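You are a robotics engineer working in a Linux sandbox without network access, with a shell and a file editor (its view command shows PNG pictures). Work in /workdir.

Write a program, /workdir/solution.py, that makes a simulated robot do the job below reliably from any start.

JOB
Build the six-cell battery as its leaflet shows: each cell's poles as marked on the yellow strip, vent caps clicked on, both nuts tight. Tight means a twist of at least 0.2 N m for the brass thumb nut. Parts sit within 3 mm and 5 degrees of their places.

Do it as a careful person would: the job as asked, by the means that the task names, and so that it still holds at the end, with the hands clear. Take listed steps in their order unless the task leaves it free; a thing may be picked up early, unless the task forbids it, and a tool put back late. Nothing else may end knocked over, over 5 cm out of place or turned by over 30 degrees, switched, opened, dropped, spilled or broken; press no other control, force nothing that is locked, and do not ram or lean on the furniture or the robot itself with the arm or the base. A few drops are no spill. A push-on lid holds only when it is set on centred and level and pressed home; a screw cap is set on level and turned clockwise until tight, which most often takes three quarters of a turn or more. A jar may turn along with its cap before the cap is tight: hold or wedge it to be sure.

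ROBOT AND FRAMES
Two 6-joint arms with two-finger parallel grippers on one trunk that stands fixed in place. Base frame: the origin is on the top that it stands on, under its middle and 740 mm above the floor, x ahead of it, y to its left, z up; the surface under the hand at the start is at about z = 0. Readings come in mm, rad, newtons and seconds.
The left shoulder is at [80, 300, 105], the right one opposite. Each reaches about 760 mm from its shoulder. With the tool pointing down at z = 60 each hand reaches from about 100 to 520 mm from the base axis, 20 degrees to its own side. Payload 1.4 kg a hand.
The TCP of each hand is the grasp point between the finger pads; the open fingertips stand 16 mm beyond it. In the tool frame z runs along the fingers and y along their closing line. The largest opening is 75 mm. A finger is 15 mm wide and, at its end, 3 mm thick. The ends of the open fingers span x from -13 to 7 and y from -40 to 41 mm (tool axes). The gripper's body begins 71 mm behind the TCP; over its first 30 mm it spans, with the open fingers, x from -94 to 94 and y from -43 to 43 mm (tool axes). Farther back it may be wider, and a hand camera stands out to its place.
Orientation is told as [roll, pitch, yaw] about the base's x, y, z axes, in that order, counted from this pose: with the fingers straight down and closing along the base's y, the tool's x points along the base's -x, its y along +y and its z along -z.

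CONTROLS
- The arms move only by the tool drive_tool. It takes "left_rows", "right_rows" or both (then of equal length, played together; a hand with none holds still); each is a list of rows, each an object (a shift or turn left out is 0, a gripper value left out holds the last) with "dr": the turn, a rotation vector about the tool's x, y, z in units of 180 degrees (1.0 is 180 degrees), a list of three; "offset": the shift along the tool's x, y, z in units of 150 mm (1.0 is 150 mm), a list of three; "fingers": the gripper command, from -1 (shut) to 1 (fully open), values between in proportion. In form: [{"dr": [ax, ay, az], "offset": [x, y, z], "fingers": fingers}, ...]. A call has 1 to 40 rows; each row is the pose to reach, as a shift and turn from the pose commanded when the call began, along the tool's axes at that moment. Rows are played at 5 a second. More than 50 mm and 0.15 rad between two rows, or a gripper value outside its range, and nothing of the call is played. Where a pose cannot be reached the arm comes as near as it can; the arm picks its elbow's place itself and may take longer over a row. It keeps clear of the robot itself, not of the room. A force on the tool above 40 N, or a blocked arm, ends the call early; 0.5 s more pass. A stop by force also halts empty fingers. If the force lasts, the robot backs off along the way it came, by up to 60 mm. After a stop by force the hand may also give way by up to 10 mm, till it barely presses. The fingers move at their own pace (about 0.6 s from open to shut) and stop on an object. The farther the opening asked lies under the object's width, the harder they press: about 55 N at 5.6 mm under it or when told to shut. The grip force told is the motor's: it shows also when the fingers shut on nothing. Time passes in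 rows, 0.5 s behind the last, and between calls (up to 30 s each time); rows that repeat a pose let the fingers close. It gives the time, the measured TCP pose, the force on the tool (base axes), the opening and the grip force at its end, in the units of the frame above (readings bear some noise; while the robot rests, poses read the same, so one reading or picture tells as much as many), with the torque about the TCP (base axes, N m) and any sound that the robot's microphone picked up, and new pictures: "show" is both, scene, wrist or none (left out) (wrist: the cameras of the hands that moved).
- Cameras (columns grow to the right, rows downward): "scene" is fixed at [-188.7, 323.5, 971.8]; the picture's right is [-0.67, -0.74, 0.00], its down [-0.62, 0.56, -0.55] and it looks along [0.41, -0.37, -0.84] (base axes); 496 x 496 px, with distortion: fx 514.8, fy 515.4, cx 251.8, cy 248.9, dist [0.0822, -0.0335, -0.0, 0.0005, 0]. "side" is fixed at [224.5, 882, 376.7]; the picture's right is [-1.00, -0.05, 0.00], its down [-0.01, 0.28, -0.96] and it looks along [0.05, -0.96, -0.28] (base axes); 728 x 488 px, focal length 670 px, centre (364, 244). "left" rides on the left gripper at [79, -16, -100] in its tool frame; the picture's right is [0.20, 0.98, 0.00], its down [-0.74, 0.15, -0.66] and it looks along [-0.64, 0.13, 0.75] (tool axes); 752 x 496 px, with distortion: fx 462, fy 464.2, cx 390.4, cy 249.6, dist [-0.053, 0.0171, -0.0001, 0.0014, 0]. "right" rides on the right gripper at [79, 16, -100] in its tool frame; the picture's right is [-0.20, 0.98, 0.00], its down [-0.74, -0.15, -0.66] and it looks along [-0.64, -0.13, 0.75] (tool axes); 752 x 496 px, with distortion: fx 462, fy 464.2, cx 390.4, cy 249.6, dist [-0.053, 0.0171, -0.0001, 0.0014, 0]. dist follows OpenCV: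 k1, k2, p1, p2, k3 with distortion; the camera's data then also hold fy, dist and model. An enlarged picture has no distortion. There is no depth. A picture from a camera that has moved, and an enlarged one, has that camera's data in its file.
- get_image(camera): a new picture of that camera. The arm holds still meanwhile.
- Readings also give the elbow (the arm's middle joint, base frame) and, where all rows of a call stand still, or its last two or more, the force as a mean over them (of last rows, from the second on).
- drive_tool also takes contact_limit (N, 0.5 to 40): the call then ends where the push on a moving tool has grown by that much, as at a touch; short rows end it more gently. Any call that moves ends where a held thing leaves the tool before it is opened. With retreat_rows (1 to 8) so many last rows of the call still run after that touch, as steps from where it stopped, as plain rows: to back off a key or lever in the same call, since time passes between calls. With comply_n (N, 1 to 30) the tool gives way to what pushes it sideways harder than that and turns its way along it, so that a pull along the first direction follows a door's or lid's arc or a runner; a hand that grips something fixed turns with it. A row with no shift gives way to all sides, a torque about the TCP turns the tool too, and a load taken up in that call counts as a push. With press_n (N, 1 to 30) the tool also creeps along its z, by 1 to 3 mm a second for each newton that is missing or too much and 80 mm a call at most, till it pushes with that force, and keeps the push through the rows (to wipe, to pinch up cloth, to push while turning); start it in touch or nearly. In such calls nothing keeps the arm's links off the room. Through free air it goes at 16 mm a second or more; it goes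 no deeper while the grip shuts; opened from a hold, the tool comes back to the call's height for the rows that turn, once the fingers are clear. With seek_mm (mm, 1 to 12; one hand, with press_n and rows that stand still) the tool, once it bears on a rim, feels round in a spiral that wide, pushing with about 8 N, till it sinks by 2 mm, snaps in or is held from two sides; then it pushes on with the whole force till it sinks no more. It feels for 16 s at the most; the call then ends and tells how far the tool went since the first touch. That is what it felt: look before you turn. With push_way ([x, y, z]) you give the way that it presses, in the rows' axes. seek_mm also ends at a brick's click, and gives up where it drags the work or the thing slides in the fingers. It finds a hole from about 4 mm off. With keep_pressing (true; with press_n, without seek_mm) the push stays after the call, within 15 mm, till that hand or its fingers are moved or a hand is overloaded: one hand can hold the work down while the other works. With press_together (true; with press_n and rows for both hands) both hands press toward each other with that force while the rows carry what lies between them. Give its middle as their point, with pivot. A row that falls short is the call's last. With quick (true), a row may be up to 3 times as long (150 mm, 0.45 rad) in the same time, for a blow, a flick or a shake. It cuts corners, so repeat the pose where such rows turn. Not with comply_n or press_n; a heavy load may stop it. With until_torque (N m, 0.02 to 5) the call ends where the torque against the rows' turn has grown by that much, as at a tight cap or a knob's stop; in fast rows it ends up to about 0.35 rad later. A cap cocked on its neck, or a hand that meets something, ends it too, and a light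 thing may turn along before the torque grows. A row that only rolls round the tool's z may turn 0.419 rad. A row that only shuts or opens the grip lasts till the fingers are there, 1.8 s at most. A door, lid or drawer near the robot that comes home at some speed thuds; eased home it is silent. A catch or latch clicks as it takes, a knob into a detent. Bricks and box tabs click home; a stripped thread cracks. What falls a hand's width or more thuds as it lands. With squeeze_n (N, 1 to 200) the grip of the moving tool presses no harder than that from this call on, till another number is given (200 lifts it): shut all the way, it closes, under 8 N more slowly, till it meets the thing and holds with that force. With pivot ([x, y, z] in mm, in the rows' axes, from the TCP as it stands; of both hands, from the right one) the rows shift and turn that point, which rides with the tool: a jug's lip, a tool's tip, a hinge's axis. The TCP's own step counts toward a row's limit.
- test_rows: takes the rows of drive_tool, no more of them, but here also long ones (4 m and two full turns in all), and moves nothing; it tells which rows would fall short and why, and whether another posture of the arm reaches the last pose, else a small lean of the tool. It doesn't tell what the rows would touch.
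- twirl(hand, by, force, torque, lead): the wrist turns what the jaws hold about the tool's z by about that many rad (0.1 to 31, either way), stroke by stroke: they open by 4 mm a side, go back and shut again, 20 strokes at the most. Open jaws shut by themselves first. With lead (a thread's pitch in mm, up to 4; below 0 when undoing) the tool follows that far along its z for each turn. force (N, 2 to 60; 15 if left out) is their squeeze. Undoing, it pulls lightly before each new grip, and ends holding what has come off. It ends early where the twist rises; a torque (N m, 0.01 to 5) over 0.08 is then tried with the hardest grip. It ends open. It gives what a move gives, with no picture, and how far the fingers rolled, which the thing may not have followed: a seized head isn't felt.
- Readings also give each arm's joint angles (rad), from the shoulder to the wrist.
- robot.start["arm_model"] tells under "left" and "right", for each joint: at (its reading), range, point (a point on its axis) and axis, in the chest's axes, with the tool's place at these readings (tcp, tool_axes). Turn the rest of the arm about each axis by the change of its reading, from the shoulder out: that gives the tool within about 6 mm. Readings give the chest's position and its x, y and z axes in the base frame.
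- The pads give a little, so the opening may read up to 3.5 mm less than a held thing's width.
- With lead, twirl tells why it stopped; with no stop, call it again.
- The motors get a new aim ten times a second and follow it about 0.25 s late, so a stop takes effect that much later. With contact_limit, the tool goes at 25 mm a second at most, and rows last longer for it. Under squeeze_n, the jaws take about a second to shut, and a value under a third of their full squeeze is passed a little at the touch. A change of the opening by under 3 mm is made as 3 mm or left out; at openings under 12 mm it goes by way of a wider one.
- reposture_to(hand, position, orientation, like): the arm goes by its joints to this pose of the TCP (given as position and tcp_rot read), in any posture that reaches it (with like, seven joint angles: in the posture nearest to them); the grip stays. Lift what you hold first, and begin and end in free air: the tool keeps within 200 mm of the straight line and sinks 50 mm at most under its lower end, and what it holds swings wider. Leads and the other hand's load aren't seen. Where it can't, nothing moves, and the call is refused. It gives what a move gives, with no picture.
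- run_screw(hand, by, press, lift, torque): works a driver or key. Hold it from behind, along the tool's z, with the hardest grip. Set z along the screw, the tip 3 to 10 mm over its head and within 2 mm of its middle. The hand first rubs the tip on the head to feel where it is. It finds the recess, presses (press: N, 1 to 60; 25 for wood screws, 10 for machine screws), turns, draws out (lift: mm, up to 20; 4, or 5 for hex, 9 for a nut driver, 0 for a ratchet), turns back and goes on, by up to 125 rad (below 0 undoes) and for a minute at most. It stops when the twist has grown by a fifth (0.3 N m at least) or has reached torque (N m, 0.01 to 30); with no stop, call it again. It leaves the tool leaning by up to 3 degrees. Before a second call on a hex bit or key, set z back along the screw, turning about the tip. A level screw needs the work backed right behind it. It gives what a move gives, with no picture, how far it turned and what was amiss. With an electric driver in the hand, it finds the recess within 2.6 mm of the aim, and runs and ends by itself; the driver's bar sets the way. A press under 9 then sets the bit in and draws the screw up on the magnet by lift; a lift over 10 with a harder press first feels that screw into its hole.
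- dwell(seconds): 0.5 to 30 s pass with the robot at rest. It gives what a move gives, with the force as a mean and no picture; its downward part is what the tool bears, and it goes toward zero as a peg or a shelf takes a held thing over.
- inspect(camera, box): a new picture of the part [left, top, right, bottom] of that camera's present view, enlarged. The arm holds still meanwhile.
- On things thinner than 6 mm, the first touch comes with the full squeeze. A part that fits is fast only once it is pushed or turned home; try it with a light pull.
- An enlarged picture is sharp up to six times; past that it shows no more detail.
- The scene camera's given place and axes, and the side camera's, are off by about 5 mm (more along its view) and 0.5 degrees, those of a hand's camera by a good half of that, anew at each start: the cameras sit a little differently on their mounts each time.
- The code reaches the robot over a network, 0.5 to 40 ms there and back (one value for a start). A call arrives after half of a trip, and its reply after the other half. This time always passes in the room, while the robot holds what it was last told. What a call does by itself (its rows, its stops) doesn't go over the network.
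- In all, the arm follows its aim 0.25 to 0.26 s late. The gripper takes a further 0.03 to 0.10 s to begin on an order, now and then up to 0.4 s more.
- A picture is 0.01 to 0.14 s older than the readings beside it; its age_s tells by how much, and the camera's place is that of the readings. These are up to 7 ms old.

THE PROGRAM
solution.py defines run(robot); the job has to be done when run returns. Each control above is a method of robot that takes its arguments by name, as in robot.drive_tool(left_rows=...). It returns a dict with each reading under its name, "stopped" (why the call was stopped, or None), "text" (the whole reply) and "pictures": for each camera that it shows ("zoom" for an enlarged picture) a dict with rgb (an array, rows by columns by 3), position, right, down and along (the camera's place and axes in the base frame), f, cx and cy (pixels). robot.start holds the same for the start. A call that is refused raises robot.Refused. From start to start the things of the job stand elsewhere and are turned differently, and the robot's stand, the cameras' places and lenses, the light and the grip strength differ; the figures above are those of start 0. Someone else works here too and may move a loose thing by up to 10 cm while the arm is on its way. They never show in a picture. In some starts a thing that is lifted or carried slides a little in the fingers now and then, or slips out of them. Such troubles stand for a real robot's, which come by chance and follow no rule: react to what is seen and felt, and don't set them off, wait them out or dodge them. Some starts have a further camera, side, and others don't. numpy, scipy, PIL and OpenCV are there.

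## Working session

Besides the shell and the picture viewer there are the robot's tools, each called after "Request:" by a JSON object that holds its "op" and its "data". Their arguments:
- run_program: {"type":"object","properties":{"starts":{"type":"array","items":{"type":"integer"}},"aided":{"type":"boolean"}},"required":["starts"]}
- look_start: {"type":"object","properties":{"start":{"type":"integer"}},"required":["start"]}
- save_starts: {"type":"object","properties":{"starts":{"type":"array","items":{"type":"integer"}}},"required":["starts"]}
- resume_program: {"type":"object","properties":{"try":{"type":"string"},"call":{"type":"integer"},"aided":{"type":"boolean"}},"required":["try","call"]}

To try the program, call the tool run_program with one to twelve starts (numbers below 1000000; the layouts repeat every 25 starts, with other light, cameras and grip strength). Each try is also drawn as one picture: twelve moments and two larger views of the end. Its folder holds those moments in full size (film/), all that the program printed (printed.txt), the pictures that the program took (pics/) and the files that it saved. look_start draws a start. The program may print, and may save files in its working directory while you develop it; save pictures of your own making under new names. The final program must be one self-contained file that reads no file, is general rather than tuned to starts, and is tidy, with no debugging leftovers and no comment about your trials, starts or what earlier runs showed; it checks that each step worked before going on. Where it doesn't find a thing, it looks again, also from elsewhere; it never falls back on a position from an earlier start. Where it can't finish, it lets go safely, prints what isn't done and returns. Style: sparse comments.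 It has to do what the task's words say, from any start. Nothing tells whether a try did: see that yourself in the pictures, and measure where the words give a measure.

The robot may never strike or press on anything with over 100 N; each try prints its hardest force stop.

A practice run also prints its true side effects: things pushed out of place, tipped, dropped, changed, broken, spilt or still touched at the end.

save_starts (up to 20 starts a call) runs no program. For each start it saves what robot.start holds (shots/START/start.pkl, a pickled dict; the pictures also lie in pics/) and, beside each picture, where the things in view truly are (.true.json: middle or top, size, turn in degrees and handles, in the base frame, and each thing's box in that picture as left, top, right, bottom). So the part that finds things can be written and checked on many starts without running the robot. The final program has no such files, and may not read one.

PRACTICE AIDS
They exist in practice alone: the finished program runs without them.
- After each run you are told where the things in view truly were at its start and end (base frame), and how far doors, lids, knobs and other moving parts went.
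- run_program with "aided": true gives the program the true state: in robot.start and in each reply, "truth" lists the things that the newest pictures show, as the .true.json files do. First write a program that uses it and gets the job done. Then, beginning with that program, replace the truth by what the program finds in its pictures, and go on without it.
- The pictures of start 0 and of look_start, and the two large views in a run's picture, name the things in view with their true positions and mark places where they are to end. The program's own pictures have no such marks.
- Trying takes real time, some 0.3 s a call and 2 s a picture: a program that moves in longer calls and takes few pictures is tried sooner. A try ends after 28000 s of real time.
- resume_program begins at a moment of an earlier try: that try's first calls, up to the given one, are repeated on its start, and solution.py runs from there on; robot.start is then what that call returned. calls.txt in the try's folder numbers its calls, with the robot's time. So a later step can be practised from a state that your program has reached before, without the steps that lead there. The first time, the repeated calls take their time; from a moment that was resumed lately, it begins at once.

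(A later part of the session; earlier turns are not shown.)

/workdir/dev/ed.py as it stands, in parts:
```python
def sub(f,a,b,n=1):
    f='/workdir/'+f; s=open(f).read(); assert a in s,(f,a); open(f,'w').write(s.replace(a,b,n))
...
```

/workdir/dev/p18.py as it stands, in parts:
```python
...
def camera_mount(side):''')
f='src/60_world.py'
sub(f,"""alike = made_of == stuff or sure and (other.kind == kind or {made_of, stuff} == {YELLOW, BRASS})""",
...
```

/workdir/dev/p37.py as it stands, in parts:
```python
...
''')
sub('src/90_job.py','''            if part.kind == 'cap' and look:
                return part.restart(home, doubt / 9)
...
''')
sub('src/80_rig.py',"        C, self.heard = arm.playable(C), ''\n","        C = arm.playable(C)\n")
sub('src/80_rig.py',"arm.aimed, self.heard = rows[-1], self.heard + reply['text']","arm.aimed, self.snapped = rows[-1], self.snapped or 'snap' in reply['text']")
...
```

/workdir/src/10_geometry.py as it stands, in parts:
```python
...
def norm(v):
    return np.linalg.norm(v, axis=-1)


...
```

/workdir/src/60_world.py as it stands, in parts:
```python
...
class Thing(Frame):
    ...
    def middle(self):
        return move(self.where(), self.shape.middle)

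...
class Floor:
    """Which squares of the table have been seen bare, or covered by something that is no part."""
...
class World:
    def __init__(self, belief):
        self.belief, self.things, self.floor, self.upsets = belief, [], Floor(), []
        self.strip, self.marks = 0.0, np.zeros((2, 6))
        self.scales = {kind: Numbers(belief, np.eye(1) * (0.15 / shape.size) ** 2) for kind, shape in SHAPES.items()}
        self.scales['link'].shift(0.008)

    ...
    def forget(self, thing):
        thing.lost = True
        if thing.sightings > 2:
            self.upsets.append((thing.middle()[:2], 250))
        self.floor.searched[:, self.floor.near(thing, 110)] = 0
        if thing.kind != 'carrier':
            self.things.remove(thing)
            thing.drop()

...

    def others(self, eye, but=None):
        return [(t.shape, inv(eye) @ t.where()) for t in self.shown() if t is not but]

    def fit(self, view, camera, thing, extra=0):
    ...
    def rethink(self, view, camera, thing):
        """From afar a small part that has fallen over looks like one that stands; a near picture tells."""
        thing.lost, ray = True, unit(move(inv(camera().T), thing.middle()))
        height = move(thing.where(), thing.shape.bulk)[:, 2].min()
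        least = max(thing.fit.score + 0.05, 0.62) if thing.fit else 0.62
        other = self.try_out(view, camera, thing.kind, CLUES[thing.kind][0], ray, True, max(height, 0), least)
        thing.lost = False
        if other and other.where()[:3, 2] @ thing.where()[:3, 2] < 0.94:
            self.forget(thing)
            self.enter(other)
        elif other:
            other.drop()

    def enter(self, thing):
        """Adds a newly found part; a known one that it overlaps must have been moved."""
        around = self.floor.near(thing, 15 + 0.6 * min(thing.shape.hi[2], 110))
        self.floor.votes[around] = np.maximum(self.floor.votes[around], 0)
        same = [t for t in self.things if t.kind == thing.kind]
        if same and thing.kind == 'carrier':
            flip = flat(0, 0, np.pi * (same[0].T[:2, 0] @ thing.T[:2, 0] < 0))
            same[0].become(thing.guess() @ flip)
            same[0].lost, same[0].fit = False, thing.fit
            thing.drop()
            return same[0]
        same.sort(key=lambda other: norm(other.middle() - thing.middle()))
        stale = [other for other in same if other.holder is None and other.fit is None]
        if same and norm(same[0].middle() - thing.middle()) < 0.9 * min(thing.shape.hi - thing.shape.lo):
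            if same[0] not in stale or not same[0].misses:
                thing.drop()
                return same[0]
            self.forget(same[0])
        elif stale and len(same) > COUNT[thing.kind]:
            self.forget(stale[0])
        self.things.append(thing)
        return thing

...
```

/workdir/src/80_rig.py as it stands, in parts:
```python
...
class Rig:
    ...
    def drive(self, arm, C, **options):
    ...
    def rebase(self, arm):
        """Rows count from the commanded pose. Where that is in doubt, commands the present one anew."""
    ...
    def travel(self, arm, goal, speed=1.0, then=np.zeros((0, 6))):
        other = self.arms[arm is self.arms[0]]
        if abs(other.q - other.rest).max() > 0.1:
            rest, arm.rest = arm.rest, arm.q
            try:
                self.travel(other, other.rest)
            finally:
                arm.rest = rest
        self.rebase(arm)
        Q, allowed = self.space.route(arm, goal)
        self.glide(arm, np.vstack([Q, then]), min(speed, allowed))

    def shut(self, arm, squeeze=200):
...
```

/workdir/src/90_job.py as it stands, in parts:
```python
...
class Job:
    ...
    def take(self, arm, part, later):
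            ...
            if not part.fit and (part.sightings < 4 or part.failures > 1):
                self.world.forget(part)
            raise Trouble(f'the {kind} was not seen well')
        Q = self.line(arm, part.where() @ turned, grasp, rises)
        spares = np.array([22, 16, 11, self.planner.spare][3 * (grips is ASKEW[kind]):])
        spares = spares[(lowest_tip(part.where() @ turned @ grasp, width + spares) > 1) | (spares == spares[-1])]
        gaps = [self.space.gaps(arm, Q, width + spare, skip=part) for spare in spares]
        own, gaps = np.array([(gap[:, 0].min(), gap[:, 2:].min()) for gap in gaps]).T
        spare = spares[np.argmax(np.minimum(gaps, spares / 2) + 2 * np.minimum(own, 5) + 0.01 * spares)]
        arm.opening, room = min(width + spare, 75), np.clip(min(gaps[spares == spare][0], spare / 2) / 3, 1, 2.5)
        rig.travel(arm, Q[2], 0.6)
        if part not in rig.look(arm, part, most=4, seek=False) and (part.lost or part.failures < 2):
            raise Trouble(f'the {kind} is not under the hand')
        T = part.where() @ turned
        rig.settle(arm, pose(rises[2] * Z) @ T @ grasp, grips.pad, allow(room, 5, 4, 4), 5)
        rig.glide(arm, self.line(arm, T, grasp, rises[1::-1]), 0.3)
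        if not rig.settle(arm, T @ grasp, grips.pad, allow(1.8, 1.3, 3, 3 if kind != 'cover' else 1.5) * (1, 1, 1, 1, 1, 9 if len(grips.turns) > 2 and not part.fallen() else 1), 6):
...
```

```bash
cd /workdir && cat src/50_arm.py; cat dev/hooks.py; cat dev/t40.py; cat dev/t86.py; cat runs/050_start257/printed.txt | head -60; cat runs/050_start270/printed.txt | head -40
```

```text
# ---------------------------------------------------------------- one arm

PARK = np.array([0, -0.9, 2.1, 1.3, 0, 0])
TUCKED = np.array([-0.4, 1.8, 1.45, 0, 0])  # slews past the pole and the walls


class Arm:
    """Where an arm truly is, as learnt from pictures, and how far its joints trail their commands."""
    STIFF = np.array([80, 80, 80, 10, 10, 10]) * 1000.0
    SLACK = spread(0.5, 0.15)
    MIDDLE = np.array([0, 0.2, 1.3, 1.1, 0, 0])
    FOOT = np.array([[-99, -199, -50, 39, 105, 59.0]])

    def __init__(self, belief, start, name):
        self.name, self.side = name, 1 if name == 'left' else -1
        self.chain = Chain(start['arm_model'][name], start['chest position'])
        self.stand = Frame(belief, pose(self.chain.base), spread((8, 8, 3), (0.7, 0.7, 0.3)))
        self.bend = Numbers(belief, np.diag(np.r_[0.008, 0.008, 0.008, 0.04, 0.04, 0.05, [0.004] * 6] ** 2))
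        self.tip = Frame(belief, np.eye(4), spread((0.4, 0.4, 1), 0.15))
        self.slack = Frame(belief, np.eye(4), self.SLACK)
        self.mount = Frame(belief, camera_mount(self.side), spread(2.6, 0.25))
        self.body = hand_balls(self.side)
        self.band = np.array([6, 15, 14, 13, 11, 10]) * 1e-3
        self.bias = np.zeros(6)
        self.q, self.held, self.opening, self.gripped, self.adrift = None, None, 75.0, 0.0, False
        self.read(start)
        self.first, self.aimed, self.rest, self.perched, self.refused = self.q, self.q.copy(), PARK, [PARK], []

    def read(self, reply):
        get = lambda key: reply[f'{self.name}_{key}']
        roll, pitch, yaw = get('tcp_rot')
        q = self.chain.solve(pose(get('position'), spin(2, yaw) @ spin(1, pitch) @ spin(0, roll) @ DOWN))[0]
        rough = self.chain.joints(get('joint angles'))
        q = q if abs(q - rough).max() < 0.02 else rough
        if self.q is not None and abs(q - self.q).max() > 2e-4:
            keep = np.exp(-norm(q - self.q) / 0.6 - 0.15)
            self.slack.fade(keep)
            self.slack.T = nudge(keep * nudge_of(self.slack.T))
            self.slack.loosen((1 - keep ** 2) * self.SLACK)
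        self.q, self.width = q, get('grip_width')
        self.posture = dict(hand=self.name, position=get('position'), orientation=get('tcp_rot'), like=get('joint angles'))
        self.force, self.torque = np.array(get('wrist_force')), np.array(get('wrist_torque'))

    def bent(self, q):
        return self.bend.value[:6] + self.bend.value[6:] * (q - self.MIDDLE)

    def links(self, q):
        points, T = self.chain.links(q + self.bent(q))
        stand = self.stand.T @ pose(-self.chain.base)
        return move(stand, points), stand @ T @ self.tip.T @ self.slack.T

    def where(self, q=None):
        return self.links(self.q if q is None else q)[1]

    def solve(self, T):
        q, room = self.chain.solve(pose(self.chain.base) @ inv(self.stand.T) @ T @ inv(self.tip.T @ self.slack.T))
        inside = self.chain.room(q)
        q = q - self.bent(q)
        return q, np.minimum(self.chain.room(q), np.where(room < inside, room, 9))

    def guess(self):
        q = self.q + self.bent(self.q)
        J = self.chain.jacobian(q)
        joints = Guess(self.chain.tool(q), np.c_[J, J * (self.q - self.MIDDLE)] @ self.bend.A)
        return self.stand.guess() @ pose(-self.chain.base) @ joints @ self.tip.guess() @ self.slack.guess()

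    def camera(self):
        return self.guess() @ self.mount.guess()

    def balls(self, q, opening, as_read=False):
        """Balls that fill the hand and then the arm, for each row of joint angles: middles and radii."""
        q = np.atleast_2d(q)
        points, T = (self.chain if as_read else self).links(q)
        hand = np.vstack([FINGER_BALLS, FINGER_BALLS * (1, -1, 1, 1), self.body])
        spreading = np.repeat([Y, -Y, 0 * Y], [len(FINGER_BALLS), len(FINGER_BALLS), len(self.body)], 0)
        shoulder, elbow, wrist, knuckle = points[:, :, None]
        ahead = lambda a: (spin(2, q[:, 0]) @ spin(1, a) @ -X)[:, None]
        crank, motor = elbow + 60 * ahead(q[:, 1] + q[:, 2]), ahead(q[:, 1:4].sum(1))
        t = np.linspace(0, 1, 6)[:, None]
        parts = [carry(T, hand[:, :3] + np.reshape(opening, (-1, 1, 1)) / 2 * spreading), knuckle + 62 * motor,
                 (2 * knuckle + wrist) / 3 + 35 * motor, crank + t * (wrist - crank), shoulder + t * (elbow - shoulder)]
        return np.concatenate(parts, 1), np.r_[hand[:, 3], 39, 40, 46, 40, 38, 38, 38, 43, 45, 38, 35, 35, 38, 44]

    def own_gaps(self, q, opening, balls=None):
        """Gaps (mm) to the upper arm, both arms' feet and the camera's pole, by row of joint angles.

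        The robot guards them by its readings, so they count both as the arm truly stands and as it reads."""
        def gaps(P):
            hand, shoulder, upper = P[:, :-14], P[:, -6, None], (P[:, -1] - P[:, -6])[:, None]
            t = np.clip(((hand - shoulder) * upper).sum(-1) / Chain.UPPER ** 2, 0, 1)
            arm = norm(hand - shoulder - t[..., None] * upper) - np.interp(t, (0.15, 0.3, 1), (50, 39, 41))
            off = np.where(Y, abs(hand), hand) - abs(self.chain.base) * (1, 1, 0)
            foot = box_gaps(abs(off).reshape(-1, 3), self.FOOT).reshape(arm.shape)
            foot = np.minimum(foot, norm(off - 0.51 * self.chain.base * Z) - 58)
            return np.minimum((np.minimum(arm, foot) - core[:-14]).min(1), (pole_gaps(P) - core).min(1) - 2)

        P, r = balls or self.balls(q, opening)
        core = r * np.where((r > 12.5) & (np.arange(len(r)) < len(r) - 14), 0.6, 1)
        found = gaps(P) - 1
        if (close := found < 45).any():
            found[close] = np.minimum(found[close], gaps(self.balls(q[close], (opening + 0 * found)[close], True)[0]) - 4)
        return np.min([found] + [100 * norm(q - refused) - 10 for refused in self.refused], 0)

    def fell_short(self, C):
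        """Notes which of these rows the robot will have refused for its own body's sake."""
        gaps = self.own_gaps(C, self.width)
        if gaps.min() < 12:
            self.refused.append(C[gaps.argmin()])
        elif norm(C[-1] - self.q) > 0.06 and norm(C[-1] - self.rest) > 0.5 and not self.held:
            self.refused.append(C[-1])

    def strain(self, q, force, point=np.zeros(3)):
        """How far the commands must lead the joints for a force (N, base axes) at a point of the tool."""
        local = self.chain.tool(q)[:3, :3].T @ force
        return self.chain.jacobian(q).T @ np.r_[local, np.cross(point, local)] / self.STIFF

    def sag(self, q):
        if self.held is None:
            return self.bias
        return self.bias + self.strain(q, Z * WEIGHT[self.held.kind], move(self.held.T, self.held.shape.middle))

    def commands(self, Q):
        """Commands that lead a run of joint angles by each joint's friction."""
        lead, rows = np.clip(self.aimed - self.q - self.sag(self.q), -self.band, self.band), []
        for before, q in zip([self.q, *Q], Q):
            lead = np.clip(lead + 4 * (q - before), -self.band, self.band)
            rows.append(q + self.sag(q) + lead)
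        return np.array(rows)

    def learn_friction(self, moved):
        way = np.sign(moved) * (abs(moved) > 0.003)
        miss = np.clip(self.aimed - self.q - self.sag(self.q) - way * self.band, -0.012, 0.012) * abs(way)
        self.bias = self.bias + 0.3 * miss
        self.band = np.clip(self.band + 0.12 * way * miss, 0.003, 0.03)
        self.adrift |= abs(self.bias).max() > 0.022

    def rows(self, C):
        here = inv(self.chain.tool(self.aimed))
        steps = [nudge_of(here @ T) for T in self.chain.tool(C)]
        fingers = float(np.clip(self.opening / 37.5 - 1, -1, 1))
        return [dict(offset=(s[:3] / 150).tolist(), dr=(s[3:] / np.pi).tolist(), fingers=fingers) for s in steps]

    def lengths(self, Q):
        """The way along rows of joint angles, counted in rows at full speed."""
        T = self.chain.tool(Q)
        cos = (np.einsum('nij,nij->n', T[1:, :3, :3], T[:-1, :3, :3]) - 1) / 2
        mm, rad = norm(np.diff(T[:, :3, 3], axis=0)), np.arccos(np.clip(cos, -1, 1))
        return np.r_[0, np.cumsum(np.maximum.reduce([mm / 42, rad / 0.13, abs(np.diff(Q, axis=0)).max(1) / 0.17]))]

    def dense(self, Q, step):
        Q = np.vstack([np.linspace(a, b, 6, endpoint=False) for a, b in zip(Q, Q[1:])] + [Q[-1]])
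        s = self.lengths(Q)
        return between(np.linspace(0, s[-1], 2 + int(s[-1] / step)), s, Q)

    def paced(self, Q, speed):
        """A path from here, cut into rows, gentle at both ends."""
        Q = self.dense(np.vstack([self.q, Q]), 0.05)
        s = self.lengths(Q)
        for n in range(2, 999):
            steps = np.minimum(np.minimum(0.3 * np.arange(1, n + 1), 0.1 * 1.8 ** np.arange(n)[::-1]), speed)
            if steps.sum() >= s[-1]:
                return between(np.cumsum(steps) * s[-1] / steps.sum(), s, Q)

    def playable(self, C):
        """Commands with rows put in where a step is too long."""
        C = np.vstack([self.aimed, C])
        while (long := np.nonzero(np.diff(self.lengths(C)) > 1.1)[0]).size:
            C = np.insert(C, long + 1, (C[long] + C[long + 1]) / 2, 0)
        return C[1:]

    def levelled(self, Q):
        """A path with the wrist turned so that the held part stays as upright as at its ends."""
        v = spin(2, Q[:, 5]) @ (DOWN @ self.held.T[:3, 2])
        pitch = np.pi - np.arctan2(v[:, 0], norm(v[:, 1:])) - Q[:, 1] - Q[:, 2]
        level = np.clip(np.c_[pitch, np.arctan2(v[:, 1], v[:, 2])], self.chain.low[3:5] + 0.05, self.chain.high[3:5] - 0.05)
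        ends = (Q[:, 3:5] - level)[[0, -1]]
        return np.c_[Q[:, :3], level + np.linspace(*ends, len(Q)), Q[:, 5]]

    def column(self, parts, grasps, rises):
        """Joint angles that hold parts at heights over their poses, leaning outward as little as reach demands.

        Close to the arm's base the line bends outward. Returns the angles and the leans (inf: out of reach), by part and height."""
        T = np.repeat((parts @ grasps)[:, None], len(rises), 1)
        away = (parts[:, None, :3, 3] - self.chain.base) * (1, 1, 0)
        straight = np.where(grasps[..., 2, 3:] > 50, 42, 21)
        lift = np.outer(rises, Z) + unit(away) * np.clip(1.5 * (rises - straight), 0, np.maximum(130 - norm(away), 0))[..., None]
        across = unit(T[..., :3, 1] * (1, 1, 0))
        between_fingers = unit(away) - across * (unit(away) * across).sum(-1, keepdims=True)
        lift += between_fingers * (np.minimum(rises, 21) * np.clip((105 - norm(away)) / 30, 0, 0.8) * (straight < 42))[..., None]
        T[..., :3, 3] += lift
        pivot = parts[:, None, :3, 3] + lift
        out = T[..., :3, 3] - T[..., :3, :3] @ self.chain.TIP - self.chain.base
        facing = spin(2, np.arctan2(out[..., 1], out[..., 0]))
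        Q, leans = np.zeros(T.shape[:2] + (6,)), np.full(T.shape[:2], np.inf)
        for angle in np.r_[0:12:1.5, 12:50:3] * DEG:
            left = np.isinf(leans)
            if left.any():
                R, Tl = facing[left] @ turn(-Y * angle) @ facing[left].swapaxes(1, 2), T[left]
                Tl[:, :3, 3] -= pivot[left]
                Tl[:, :3] = R @ Tl[:, :3]
                Tl[:, :3, 3] += pivot[left]
                Q[left], room = self.solve(Tl)
                leans[left] = np.where(room > 0.035, angle, np.inf)
        return Q, leans


# ======== dev hooks
import pickle, time, os, traceback, gzip
np.set_printoptions(precision=2, suppress=True, linewidth=200)
import sys, types, builtins
_m=types.ModuleType('sol'); sys.modules['sol']=_m
for _k,_v in list(globals().items()):
    if isinstance(_v,type) and _v.__module__==__name__: _v.__module__='sol'; setattr(_m,_k,_v)
_f=open('log.txt','w')
def print(*a,**k):
    builtins.print(*a,file=_f,flush=True,**k)
    if str(a[0]).startswith('Trying'): D.troubles+=1
    if str(a[0]).startswith(('Not done','The battery')): builtins.print(str(a[0])[:120])
class D: troubles=0; patience=30; most=1900; n=0; t=0; pics=0; save=True; truth=None; verbose=True; t0=time.time(); log=[]; tints=[]
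def canvas(v):
    im=np.clip(v.rgb[:,:,::-1],0,255).astype(np.uint8).copy(); im[v.clear==0]=im[v.clear==0]//2+np.uint8([40,0,40]); return im
def draw(im,v,fit,txt):
    if not hasattr(fit,'line'): return
    uv=v.pixels(move(fit.T,fit.line.P))
    for p,h in zip(uv,fit.hit): cv2.circle(im,tuple(int(x) for x in np.round(p*16)),13,(0,255,0) if h>.5 else (255,0,255),-1,cv2.LINE_AA,4)
    cv2.putText(im,txt,tuple(int(x) for x in uv.mean(0)+[10,-10]),0,.5,(255,255,0) if fit.good else (0,0,255),1,cv2.LINE_AA)
class Spy:
    def __init__(s,r): s.r=r; s.start=r.start; s.Refused=r.Refused
    def __getattr__(s,k):
        f=getattr(s.r,k)
        def g(**kw):
            r=f(**kw); D.n+=1; D.t=r.get('time_s',D.t); D.last=r
            if r.get('truth'): D.truth=r['truth']
            if r.get('stopped'): print('   STOP',D.n,r['stopped'])
            for l in r['text'].split('\n'):
                if 'sound' in l.lower() or 'heard' in l.lower(): print('   SOUND',D.n,l[:150])
            return r
        return g
def wrapm(cls,name):
    def deco(f):
        old=getattr(cls,name); setattr(cls,name,lambda s,*a,**k:f(old,s,*a,**k))
    return deco
FITS={}
@wrapm(World,'fit')
def _(old,s,view,camera,thing,*a):
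    f=old(s,view,camera,thing,*a)
    if hasattr(f,'line') and not view.fixed and f.hit.mean()>.6 and f.count>20 and norm(f.T[:3,3])<260:
        uv,n,_=f.line.project(view,f.T); k=np.nonzero(f.hit>.7)[0][::3]; D.tints.append(np.c_[f.line.inner[k],tint(view.at(view.rgb,(uv-2.5*n)[k]))].astype(np.float16))
    if thing not in FITS or f.score>FITS[thing].score or f.good: FITS[thing]=f
    return f
@wrapm(World,'forget')
def _(old,s,t): print('   forget',t.kind,t.where()[:3,3]); return old(s,t)
@wrapm(World,'enter')
def _(old,s,t): print('   found',t.kind,t.middle()[:2].round(),'z %.0f up'%t.middle()[2],t.where()[2,:3],'%.2f'%t.fit.score,'call',D.n); return old(s,t)
@wrapm(Rig,'take_in')
def _(old,s,view,*a,**k):
    FITS.clear(); r=old(s,view,*a,**k)
    if D.save:
        im=canvas(view)
        for t,f in FITS.items(): draw(im,view,f,'%s %.2f'%(t.kind[:3],f.score))
        cv2.putText(im,str(D.n),(5,20),0,.7,(255,255,255),2); cv2.imwrite('v%04d.jpg'%D.n,im,[1,80])
    if D.verbose: print('   look',D.n,'S' if view.fixed else 'W',' '.join('%s%s%.0f'%(t.kind[:3],'=' if f.good else '!',100*f.score) for t,f in FITS.items()))
    return r
@wrapm(Rig,'drive')
def _(old,s,arm,C,**k):
    q,c=arm.q.copy(),arm.aimed.copy(); b=(arm.band.copy(),arm.sag(arm.q).copy())
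    try: return old(s,arm,C,**k)
    finally: D.log.append(dict(n=D.n,t=D.t,arm=arm.name,q0=q,c0=c,C=np.array(C)[-4:],rows=len(C),q=arm.q.copy(),band=b[0],sag=b[1],F=arm.force,Tq=arm.torque,w=arm.width,held=arm.held and arm.held.kind))
@wrapm(Rig,'settle')
def _(old,s,arm,goal,point,within,*a,**k):
    e=lambda:np.r_[move(goal,point)-move(arm.where(),point),turn_of(goal@inv(arm.where()))/DEG]; e0=e(); n=D.n; r=old(s,arm,goal,point,within,*a,**k)
    if D.verbose: print('   settle',n,D.n-n,e0.round(1),'->',e().round(1),r)
    return r
def dump(obj,name):
    rig=getattr(obj,'rig',obj); r=rig.robot; rig.robot=None
    for v in rig.frames.values(): v.rgb=v.code=None
    try: pickle.dump((obj,D.n),gzip.open(name,"wb",1))
    finally: rig.robot=r
def save_world(rig,robot):
    W=rig.world
    pickle.dump(robot.start.get('truth'),open('truth.pkl','wb'))
    pickle.dump(dict(things=[(t.kind,t.where()) for t in W.shown()],floor=W.floor.__dict__,strip=W.strip,marks=W.marks,arms=[dict(stand=a.stand.T,bend=a.bend.value,mount=a.mount.T) for a in rig.arms]),open('world.pkl','wb'))
def tell(cls,name,fmt):
    @wrapm(cls,name)
    def _(old,s,*a,**k):
        t=time.process_time(); n=D.n
        r=old(s,*a,**k); x=fmt(s,r,*a)
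        if x is not None: print('  %s %d-%d %.1fs'%(name,n,D.n,time.process_time()-t),x)
        return r
def tiltof(T): return np.degrees(np.arcsin(np.clip(-T[2,0],-1,1)))
tell(Planner,'choose',lambda s,r,*a:'none' if r[0]==np.inf else 'cost %.1f %s %s at %s -> %s'%(r[0],r[1].name,r[2].kind,r[2].where()[:2,3].round(),[(p.name,*p.where()[:2,3].round().tolist(),round(lean(p.T)/DEG)) if p.holder is None else p.name for p in r[3]]))
tell(Job,'hold',lambda s,r,arm,p:'w %.1f q %s'%(arm.width,arm.q))
tell(Job,'take',lambda s,r,arm,p,l:'w %.1f in hand %s %s'%(arm.width,p.T[:3,3],p.T[:3,2]))
tell(Job,'insert',lambda s,r,arm,p,pl,seat:'%s %s off %s rel %s F %s q %s'%(pl.name,r,np.array(s.offset(p,seat())),p.where()[:3,3]-seat()[:3,3],arm.force,arm.q))
tell(Job,'check',lambda s,r,arm,p,pl,t:'%s off %s rel %s'%(pl.name,np.array(s.offset(p,pl.where()@t)),(inv(pl.where())@p.where())[:3,3]))
tell(Space,'route',lambda s,r,*a:'margin %.0f'%(r[1]*18) if r[1]<1 else None)
@wrapm(Job,'advance')
def _(old,s):
    if D.n>D.most or D.troubles>D.patience or time.process_time()>1300: raise SystemError('too long')
    dump(s,'job%04d.pkl'%D.n); print('ADVANCE',D.n,'t=%.0f'%D.t,'cpu=%.0f'%time.process_time(),'done',sum(bool(p.part) for l in s.steps for p in l),'things',len(s.world.things)); return old(s)
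def resumed(robot,path):
    job,D.n=pickle.load(gzip.open(path)); job.rig.robot=Spy(robot)
    for t in job.world.things: t.shape=SHAPES[t.kind]; t.__dict__.setdefault('misses',0); t.__dict__.setdefault('sightings',5)
    for a in job.rig.arms: a.__dict__.setdefault('adrift',False); a.__dict__.setdefault('refused',[])
    job.world.__dict__.setdefault('upsets',[]); job.__dict__.setdefault('doubt',False); job.__dict__.setdefault('whole',set(FALLEN)); job.planner.__dict__.setdefault('barred',[]); job.planner.__dict__.setdefault('askew',False)
    for l in job.steps:
        for p in l: p.__dict__.setdefault('rest',p.T)
    for i,t in list(enumerate(job.world.things))[::-1]:
        if t.holder is None and any(o.kind==t.kind and norm(o.middle()-t.middle())<8 for o in job.world.things[:i]): job.world.things.remove(t); t.drop()
    want=[float(l.split()[1]) for l in open(os.path.dirname(path)+'/calls.txt') if l.split()[0]==str(D.n)][0]; D.t=robot.start['time_s']
    if abs(want-D.t)>.25: raise SystemError('replay diverged %.1f %.1f'%(want,D.t))
    for a in job.rig.arms: a.read(robot.start)
    return job
def play(job):
    try:
        try: job.build()
        except Trouble as e: print('Giving up:',e); builtins.print('Giving up:',e)
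        job.finish()
    except Exception as e: print(traceback.format_exc()); builtins.print(repr(e))
    print('END',D.n,D.t,'real %.0f'%(time.time()-D.t0)); finish(job)
TQ=[]
@wrapm(Job,'torque')
def _(old,s,*a):
    r=old(s,*a); TQ.append(r); return r
def _w(s,r,arm,nut,*a):
    t=np.array(TQ); TQ.clear(); return 'torque %.2f h %.2f %s'%(r,nut.T[2,3]-NUT_SEAT,(100*t).round().astype(int))
tell(Job,'wring',_w)
tell(Planner,'stroke',lambda s,r,*a:'%s %d deg tilt %.0f'%(r[0].name,5*len(r[1])-5,tiltof(r[1][0])))
@wrapm(Job,'screw')
def _(old,s,p,l):
    dump(s,'job%04d.pkl'%D.n); print('SCREW',p.name,l,D.n,D.t); return old(s,p,l)
@wrapm(Job,'recover')
def _(old,s):
    dump(s,'job%04d.pkl'%D.n); print('RECOVER',D.n,D.t,[(a.name,a.where()[:3,3].round(),a.width) for a in s.rig.arms if abs(a.q-a.rest).max()>.1]); return old(s)
def finish(job):
    pickle.dump(D.log,open('log.pkl','wb')); dump(job,'end.pkl')
    if D.tints: np.save('tints.npy',np.vstack(D.tints))
@wrapm(Job,'watch')
def _(old,s,arm,part,place):
    r=old(s,arm,part,place)
    if place.holder and part.kind in ('cover','nut'):
        b=place.base().guess(); c=s.belief.cov((b@(inv(b.T)@part.where())).inv()@part.guess()); d=np.sqrt(np.diag(c)); n=nudge_of(inv(place.where())@part.where())
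        print('   watch',r,'sd',d[:3],d[3:]/DEG,'rel',n[:3],n[3:]/DEG)
    return r
from lib import *
import json,collections
class R0:
    def __init__(s,st): s.start=ld(f'/workdir/shots/{st}/start.pkl')
    def get_image(s,camera): return s.start
def mk(st):
    job=Job(R0(st)); rig=job.rig; W=job.world
    v=rig.picture(); 
    W.find(v,rig.scene.guess,['leaflet'])
    tr={}
    for f in glob.glob(f'/workdir/shots/{st}/pics/*.true.json'):
        for t in json.load(open(f))['things']: tr[(t['name'],*t['centre'])]=t
    for kind,T in truth(tr.values()):
        t=Thing(job.belief,kind,T,spread(1,1)); t.fit=True; W.things.append(t)
    W.floor.take(v,rig.scene.T,W.unhidden(v,rig.scene.T))
    for t in W.things:
        if t.kind!='leaflet':
            a=W.floor.near(t,15+0.6*min(t.shape.hi[2],110)); W.floor.votes[a]=np.maximum(W.floor.votes[a],1)
    W.floor.survey()
    for a in rig.arms: a.q=PARK.copy(); a.aimed=PARK.copy()
    return job
def plan(job,st):
    W=job.world; rig=job.rig; P=job.planner
    print('==',st,'missing',{k:COUNT[k]-len(W.all(k)) for k in W.missing()},'floor',W.floor.lo,W.floor.hi,'carrier',[(t.T[:2,3],round(yaw_of(t.T)/DEG)) for t in W.all('carrier')],flush=True)
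    if not W.all('carrier'): return
    if not W.strip: W.strip=9; W.marks[0]=9*(-1)**np.arange(6)
    rig.view_from_above=lambda *a,**k:None
    job.lay_out()
    for places in job.steps:
        for _ in range(14):
            op=[p for p in places if not p.part]
            if not op: break
            if not W.loose(op[0].kind):
                k=op[0]; t=Thing(job.belief,k.kind,np.eye(4),spread(1,1)); W.things.append(t); t.holder=k.base(); t.T=inv(t.holder.where())@k.where(); k.part=t; continue
            t=time.time(); cost,arm,part,targets,later=job.loosely(lambda:P.choose(W.loose(op[0].kind),op)); t=time.time()-t
            if np.isinf(cost):
                print('  INF',op[0].name,[p.T[:2,3] for p in W.loose(op[0].kind)]); 
                k=op[0]; t=W.loose(k.kind)[0]; t.holder=k.base(); t.T=inv(t.holder.where())@k.where(); k.part=t; continue
            grips=P.grips(part); c=P.at_part(arm,part)+later; s,g=np.unravel_index(c.argmin(),c.shape); G=grips.poses[g]; T0=part.where()@grips.turns[s]; note=''
            try:
                arm.opening=min(grips.widths[g]+22,75); rises=P.rises(part.kind,0)
                Q=job.line(arm,T0,G,rises); arm.q=PARK.copy(); m=job.space.route(arm,Q[2])[1]
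                arm.q=Q[-1]; arm.opening=0; arm.width=arm.gripped=grips.widths[g]; part.holder=arm; part.T=inv(G); arm.held=part
                costs={pl:P.at_place(arm,pl,part)[:,0] for pl in targets}; pl=min(costs,key=lambda p:costs[p].min())
                if np.isinf(costs[pl].min()):
                    note+=' SETDOWN'; pl=job.loosely(lambda:P.relay(arm,part,0,P.ends(op)))[1]; costs={pl:P.at_place(arm,pl,part)[:,0]}
                T=pl.where()@GRIPS[part.kind].turns[costs[pl].argmin()]
                Q=job.line(arm,T,G,P.rises(part.kind,pl.entry)); m2=job.space.route(arm,Q[-1])[1]
                if min(m,m2)<0.5: note+=' margins %.0f %.0f'%(18*m,18*m2)
            except Exception as e:
                note+=' FAIL '+repr(e); pl=op[0]; T=pl.where()
            arm.held=None; arm.q=PARK.copy()
            if cost>9 or note or P.spare<8: print('  %.1fs cost %.1f'%(t,cost),arm.name,part.kind,T0[:2,3].round(),'->',pl.name,pl.where()[:2,3].round(),'w',grips.widths[g],'tilt',grips.tilts[g],'spare',P.spare,'askew'*P.askew,note,flush=True)
            part.holder=pl.base(); part.T=T if pl.holder is None else inv(part.holder.where())@T
            if pl.holder is None: part.moves+=1
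            else: pl.part=part
    for pl in job.steps[-1]:
        try: a,poses=P.stroke(pl.part,pl.where()@pose(-THREAD_START*Z)); print('  stroke',a.name,5*len(poses),end='')
        except Trouble as e: print('  STROKE',e,end='')
    print(flush=True)
if __name__=='__main__':
  for st in sys.argv[1:]: plan(mk(st),st)
from t40 import *
import t40
def stage(st,kind):
    job=mk(st); W=job.world; W.strip=9; W.marks[0]=9*(-1)**np.arange(6); job.rig.view_from_above=lambda *a,**k:None; job.lay_out()
    src=[t.middle() for t in W.loose(kind)] or [t.middle() for t in W.loose('cap')]
    for places in job.steps:
        for k in places:
            if k.kind==kind and places is not job.steps[0] and places is not job.steps[3]: break
            t=(W.loose(k.kind) or [None])[0]
            if t is None: t=Thing(job.belief,k.kind,np.eye(4),spread(1,1)); W.things.append(t)
            t.holder=k.base(); t.T=inv(t.holder.where())@k.where(); k.part=t
        else: continue
        break
    for t in W.loose(kind)[:1]: W.things.remove(t)
    return job,src,places
kind=sys.argv[1]; N=int(sys.argv[2]); rng=np.random.default_rng(5); bad=tot=0
for st in sys.argv[3:]:
    job,src,places=stage(st,kind); W,P=job.world,job.planner
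    part=Thing(job.belief,kind,np.eye(4),spread(1,1)); others=list(W.things); W.things.append(part); n=0
    while n<N:
        a,b=src[rng.integers(len(src))],places[rng.integers(len(places))].where()[:3,3]
        p=(a+(b-a)*rng.uniform(0,1))[:2]+rng.normal(0,30,2)
        rests=tipped(kind,[0]+[d for d in FALLEN[kind][1]]); rest=rests[rng.integers(len(rests))]; yaw=rng.uniform(0,7)
        part.T=flat(*p,yaw)@rest; Pw=move(part.T,part.shape.lattice(6))
        if min(box_gaps(move(inv(t.where()),Pw),t.shape.hull).min() for t in others)<1: continue
        if box_gaps(abs(np.where(Y,abs(Pw),Pw)-(60,300,0)),Arm.FOOT).min()<1 or pole_gaps(Pw).min()<1: continue
        n+=1; tot+=1; ok=False
        for spare,askew in ((8,0),(4,0),(6,1),(1,0),(1,1)):
            if askew and part.fallen() and not hasattr(P,'FALLEN_ASKEW'): continue
            P.spare,P.askew=spare,askew
            if any(np.isfinite(P.at_part(arm,part)).any() for arm in job.rig.arms): ok=True; break
        if not ok:
            bad+=1; c=W.all('carrier')[0]; near=min(others,key=lambda t:box_gaps(move(inv(t.where()),Pw),t.shape.hull).min())
            print('BAD',st,kind,p.round(),'lean',round(lean(rest)/DEG),'yaw',round(yaw/DEG),'rel carrier',move(inv(c.where()),part.middle())[:2].round(),near.kind,box_gaps(move(inv(near.where()),Pw),near.shape.hull).min().round(),flush=True)
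print(kind,'bad',bad,'of',tot)
Trying again: the left arm was stopped: stopped in row 14 (left hand): the held thing left the tool; the commanded pose is now the measured one
Trying again: the cap does not lie as it did
Trying again: the cap does not lie as it did
Trying again: the cap does not lie as it did
Trying again: the cap does not lie as it did
Trying again: the cap does not lie as it did
Trying again: the cap does not lie as it did
Trying again: the cap does not lie as it did
Trying again: the cap does not lie as it did
Trying again: the cap does not lie as it did
Trying again: the cap does not lie as it did
Trying again: the cap does not lie as it did
Trying again: the cap does not lie as it did
The battery is built.
Trying again: the left arm was stopped: stopped in row 5 (left hand): the held thing left the tool; the commanded pose is now the measured one
Trying again: the left arm was stopped: stopped in row 5 (left hand): the held thing left the tool; the commanded pose is now the measured one
Trying again: the right arm was stopped: stopped in row 8 (right hand): the held thing left the tool; the commanded pose is now the measured one
Trying again: no cell can be brought to its place
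Trying again: no cell can be brought to its place
Trying again: no cell can be brought to its place
Trying again: no cell can be brought to its place
Trying again: no cell can be brought to its place
Trying again: no cell can be brought to its place
Trying again: no cell can be brought to its place
Trying again: no cell can be brought to its place
Trying again: no cell can be brought to its place
Trying again: no cell can be brought to its place
Trying again: no cell can be brought to its place
Trying again: no cell can be brought to its place
Trying again: no cell can be brought to its place
Giving up: no cell can be brought to its place
Not done: cell 4 is not in place; vent cap 1 is not in place; vent cap 2 is not in place; vent cap 3 is not in place; vent cap 4 is not in place; vent cap 5 is not in place; vent cap 6 is not in place; link 1-2 is not in place; link 3-4 is not in place; link 5-6 is not in place; link 2-3 is not in place; link 4-5 is not in place; the cover is not in place; thumb nut 1 is not in place; thumb nut 2 is not in place; thumb nut 1 is not tight; thumb nut 2 is not tight
```

```bash
cd /workdir && cat > dev/p38.py <<'EOF'
from ed import sub
sub('src/80_rig.py',"""        self.rebase(arm)
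        Q, allowed""","""        self.rebase(arm)
        if 0 < arm.opening < arm.width - 2:  # the robot guards its body by the opening that a call begins with
            self.drive(arm, [arm.aimed] * 2)
        Q, allowed""")
sub('src/90_job.py',"2 * np.minimum(own, 5)","2 * np.minimum(own, 7)")
sub('src/60_world.py',"self.belief, self.things, self.floor, self.upsets = belief, [], Floor(), []","self.belief, self.things, self.floor, self.upsets, self.forgotten = belief, [], Floor(), [], []")
sub('src/60_world.py',"""        thing.lost = True
        if thing.sightings""","""        thing.lost = True
        self.forgotten.append((thing.kind, thing.middle()))
        if thing.sightings""")
sub('src/60_world.py',"""    def others(self, eye, but=None):""","""    def revisions(self, thing):
        \"\"\"How often a part of this kind has been given up on this spot.\"\"\"
        return sum(kind == thing.kind and norm(middle - thing.middle()) < 25 for kind, middle in self.forgotten)

    def others(self, eye, but=None):""")
sub('src/60_world.py',"max(thing.fit.score + 0.05, 0.62)","max(thing.fit.score + 0.05 * max(self.revisions(thing), 1), 0.62)")
sub('src/60_world.py',"""        self.things.append(thing)
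        return thing""","""        thing.failures = max(self.revisions(thing) - 1, 0)
        self.things.append(thing)
        return thing""")
sub('dev/hooks.py',"job.world.__dict__.setdefault('upsets',[]);","job.world.__dict__.setdefault('upsets',[]); job.world.__dict__.setdefault('forgotten',[]);")
EOF
cd dev && python3 p38.py && cd .. && cat dev/r_res.py; ls runs/051_start267 | head -30; tail -20 runs/051_start267/log.txt; cat dev/lib.py | head -20; grep -n "cell" runs/050_start270/*.txt | head -5; ls runs/050_start270 | head; cat dev/t92.py
```

```text
def run(robot):
    D.most=75
    play(resumed(robot,'/workdir/runs/047_start221/job0031.pkl'))
calls.txt
film
film.png
job0034.pkl
log.txt
pics
printed.txt
solution.py
tests.pkl
12.7 tilt 0 rows 8 [-1.74 -0.2   2.45  1.12 -0.09 -1.15] [10. -5. -7. -7. -7. -8.] right hand would fall short: row 5, 6, 7, 8 (row 5: the arm would meet the robot's body; short by 17.0 mm and 0.0 rad; no clear posture reaches the last pose from here)
13.1 tilt -22 rows 8 [-1.84  0.2   2.21  1.28  0.04 -0.84] [20.  9. -1. -1. -1. -1.] right hand would fall short: row 6, 7, 8 (row 6: the arm would meet the robot's body; short by 15.0 mm and 0.0 rad; no clear posture reaches the last pose from here)
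13.6 tilt -37 rows 12 [-0.81  0.22  2.35  1.17 -0.39  0.61] [13.  6.  3.  0. -2. -4.] every row is in reach
15.2 tilt -32 rows 10 [-0.96  0.21  2.29  1.18 -0.33  0.41] [16.  8.  6.  6.  5.  5.] every row is in reach
15.5 tilt -32 rows 7 [-2.01  0.24  2.23  1.23  0.2  -0.49] [16.  6.  2.  2.  2.  2.] right hand would fall short: row 4, 5, 6, 7 (row 4: the arm would meet the robot's body; short by 5.0 mm and 0.0 rad; another posture of the arm reaches the last pose)
15.9 tilt -32 rows 7 [-1.93  0.28  2.18  1.26  0.16 -0.42] [19.  8.  4.  4.  5.  5.] every row is in reach
17.0 tilt -32 rows 10 [-1.15  0.3   2.17  1.27 -0.18  0.52] [21. 12.  8.  8.  8.  8.] every row is in reach
18.1 tilt -32 rows 7 [-1.99  0.25  2.22  1.22  0.3  -0.06] [15.  5.  5.  5.  5.  5.] every row is in reach
18.5 tilt -32 rows 8 [-2.14  0.19  2.31  1.22  0.25 -0.74] [16.  2. -1. -1. -1. -1.] right hand would fall short: row 5, 6, 7, 8 (row 5: the arm would meet the robot's body; short by 9.0 mm and 0.0 rad; no clear posture reaches the last pose from here)
18.8 tilt -32 rows 11 [-1.11  0.3   2.19  1.28 -0.17  0.68] [19. 11.  6.  6.  6.  7.] every row is in reach
19.7 tilt -38 rows 8 [-1.97  0.4   2.14  1.37  0.17 -0.71] [18.  8.  3.  2.  2.  2.] right hand would fall short: row 6, 7, 8 (row 6: the arm would meet the robot's body; short by 10.0 mm and 0.0 rad; no clear posture reaches the last pose from here; it does with the tool turned by [-0.052, -0.192, -0.175] rad about the base axes)
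20.3 tilt -37 rows 8 [-2.13  0.28  2.25  1.24  0.28 -0.52] [14.  4.  0.  1.  1.  1.] right hand would fall short: row 5, 6, 7, 8 (row 5: the arm would meet the robot's body; short by 7.0 mm and 0.0 rad; another posture of the arm reaches the last pose)
20.9 tilt -37 rows 11 [-0.99  0.33  2.21  1.29 -0.26  0.71] [18. 10.  7.  7.  7.  7.] every row is in reach
21.2 tilt -15 rows 7 [-1.83  0.07  2.29  1.15  0.28  0.35] [12. 10.  8.  4.  1. -1.] every row is in reach
22.4 tilt -37 rows 9 [-2.27  0.2   2.35  1.21  0.34 -0.75] [15.  1. -1. -4. -6. -6.] right hand would fall short: row 6, 7, 8, 9 (row 6: the arm would meet the robot's body; short by 10.0 mm and 0.0 rad; no clear posture reaches the last pose from here)
23.8 tilt -32 rows 8 [-2.24  0.1   2.39  1.13  0.34 -0.57] [ 8. -0. -3. -4. -7. -9.] right hand would fall short: row 5, 6, 7, 8 (row 5: the arm would meet the robot's body; short by 18.0 mm and 0.0 rad; no clear posture reaches the last pose from here)
25.2 tilt -32 rows 7 [-2.08  0.21  2.27  1.19  0.34 -0.13] [14.  4.  4.  4.  4.  4.] every row is in reach
26.2 tilt -32 rows 11 [-1.11  0.3   2.18  1.29 -0.17  0.68] [20. 12.  8.  8.  8.  8.] every row is in reach
32.9 tilt -37 rows 7 [-2.18  0.25  2.28  1.2   0.39 -0.17] [13.  3.  2.  2.  2.  2.] right hand would fall short: row 4, 5, 6, 7 (row 4: the arm would meet the robot's body; short by 10.0 mm and 0.0 rad; another posture of the arm reaches the last pose)
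33.6 tilt -32 rows 11 [-0.82  0.13  2.38  1.12 -0.43  0.4 ] [14.  6.  3. -1. -5. -5.] every row is in reach
import sys,glob,pickle,time,os
sys.path.insert(0,'/workdir/dev')
_upto=os.environ.get('UPTO','99')
for _f in sorted(glob.glob('/workdir/src/*.py')):
    if os.path.basename(_f)[:2]<=_upto: exec(compile(open(_f).read(),_f,'exec'))
from mont import mont
np.set_printoptions(precision=2,suppress=True,linewidth=170)
def ld(f): return pickle.load(open(f,'rb'))
KIND={'blue cell carrier':'carrier','wet cell':'cell','cell link':'link','vent cap':'cap','clear cover':'cover'}
def truth(tr): return [(KIND.get(t['name'],'nut'),flat(*t['centre'][:2],t['yaw']*DEG)) for t in tr]
def canvas(v): 
    im=np.clip(v.rgb[:,:,::-1],0,255).astype(np.uint8).copy(); im[v.clear==0]=im[v.clear==0]//2+np.uint8([60,0,60]); return im
def draw(im,v,fit,txt=None,k=1):
    if not hasattr(fit,'line'): return
    uv=(v.pixels(move(fit.T,fit.line.P))+.5)*k-.5
    for p,h in zip(uv,fit.hit): cv2.circle(im,tuple(np.round(p*16).astype(int)),13,(0,255,0) if h>.5 else (255,0,255),-1,cv2.LINE_AA,4)
    cv2.putText(im,txt or '%.2f'%fit.score,tuple(uv.mean(0).astype(int)+[10,-10]),0,.5,(255,255,0),1,cv2.LINE_AA)
import types,gzip
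_m=types.ModuleType('sol'); sys.modules['sol']=_m; _m.__dict__.update(globals())
def ldz(f):
runs/050_start270/printed.txt:4:Trying again: no cell can be brought to its place
runs/050_start270/printed.txt:5:Trying again: no cell can be brought to its place
runs/050_start270/printed.txt:6:Trying again: no cell can be brought to its place
runs/050_start270/printed.txt:7:Trying again: no cell can be brought to its place
runs/050_start270/printed.txt:8:Trying again: no cell can be brought to its place
calls.txt
film
film.png
pics
printed.txt
solution.py
from t40 import *
for st in sys.argv[1:]:
    job=mk(st); W=job.world; P=job.planner; W.strip=9; W.marks[0]=9*(-1)**np.arange(6); job.rig.view_from_above=lambda *a,**k:None; job.lay_out()
    for l in job.steps[:3]:
        for k in l:
            t=(W.loose(k.kind) or [None])[0]
            if t is None: t=Thing(job.belief,k.kind,np.eye(4),spread(1,1)); W.things.append(t)
            t.holder=k.base(); t.T=k.T.copy(); k.part=t
    out=[]
    for k in job.steps[2]:
        W.things.remove(k.part); c=[P.at_place(a,k).min(0) for a in job.rig.arms]; W.things.append(k.part)
        out.append('%4.1f/%2d'%(np.min(c),np.isfinite(c).sum()))
    print(st,*out,flush=True)
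```

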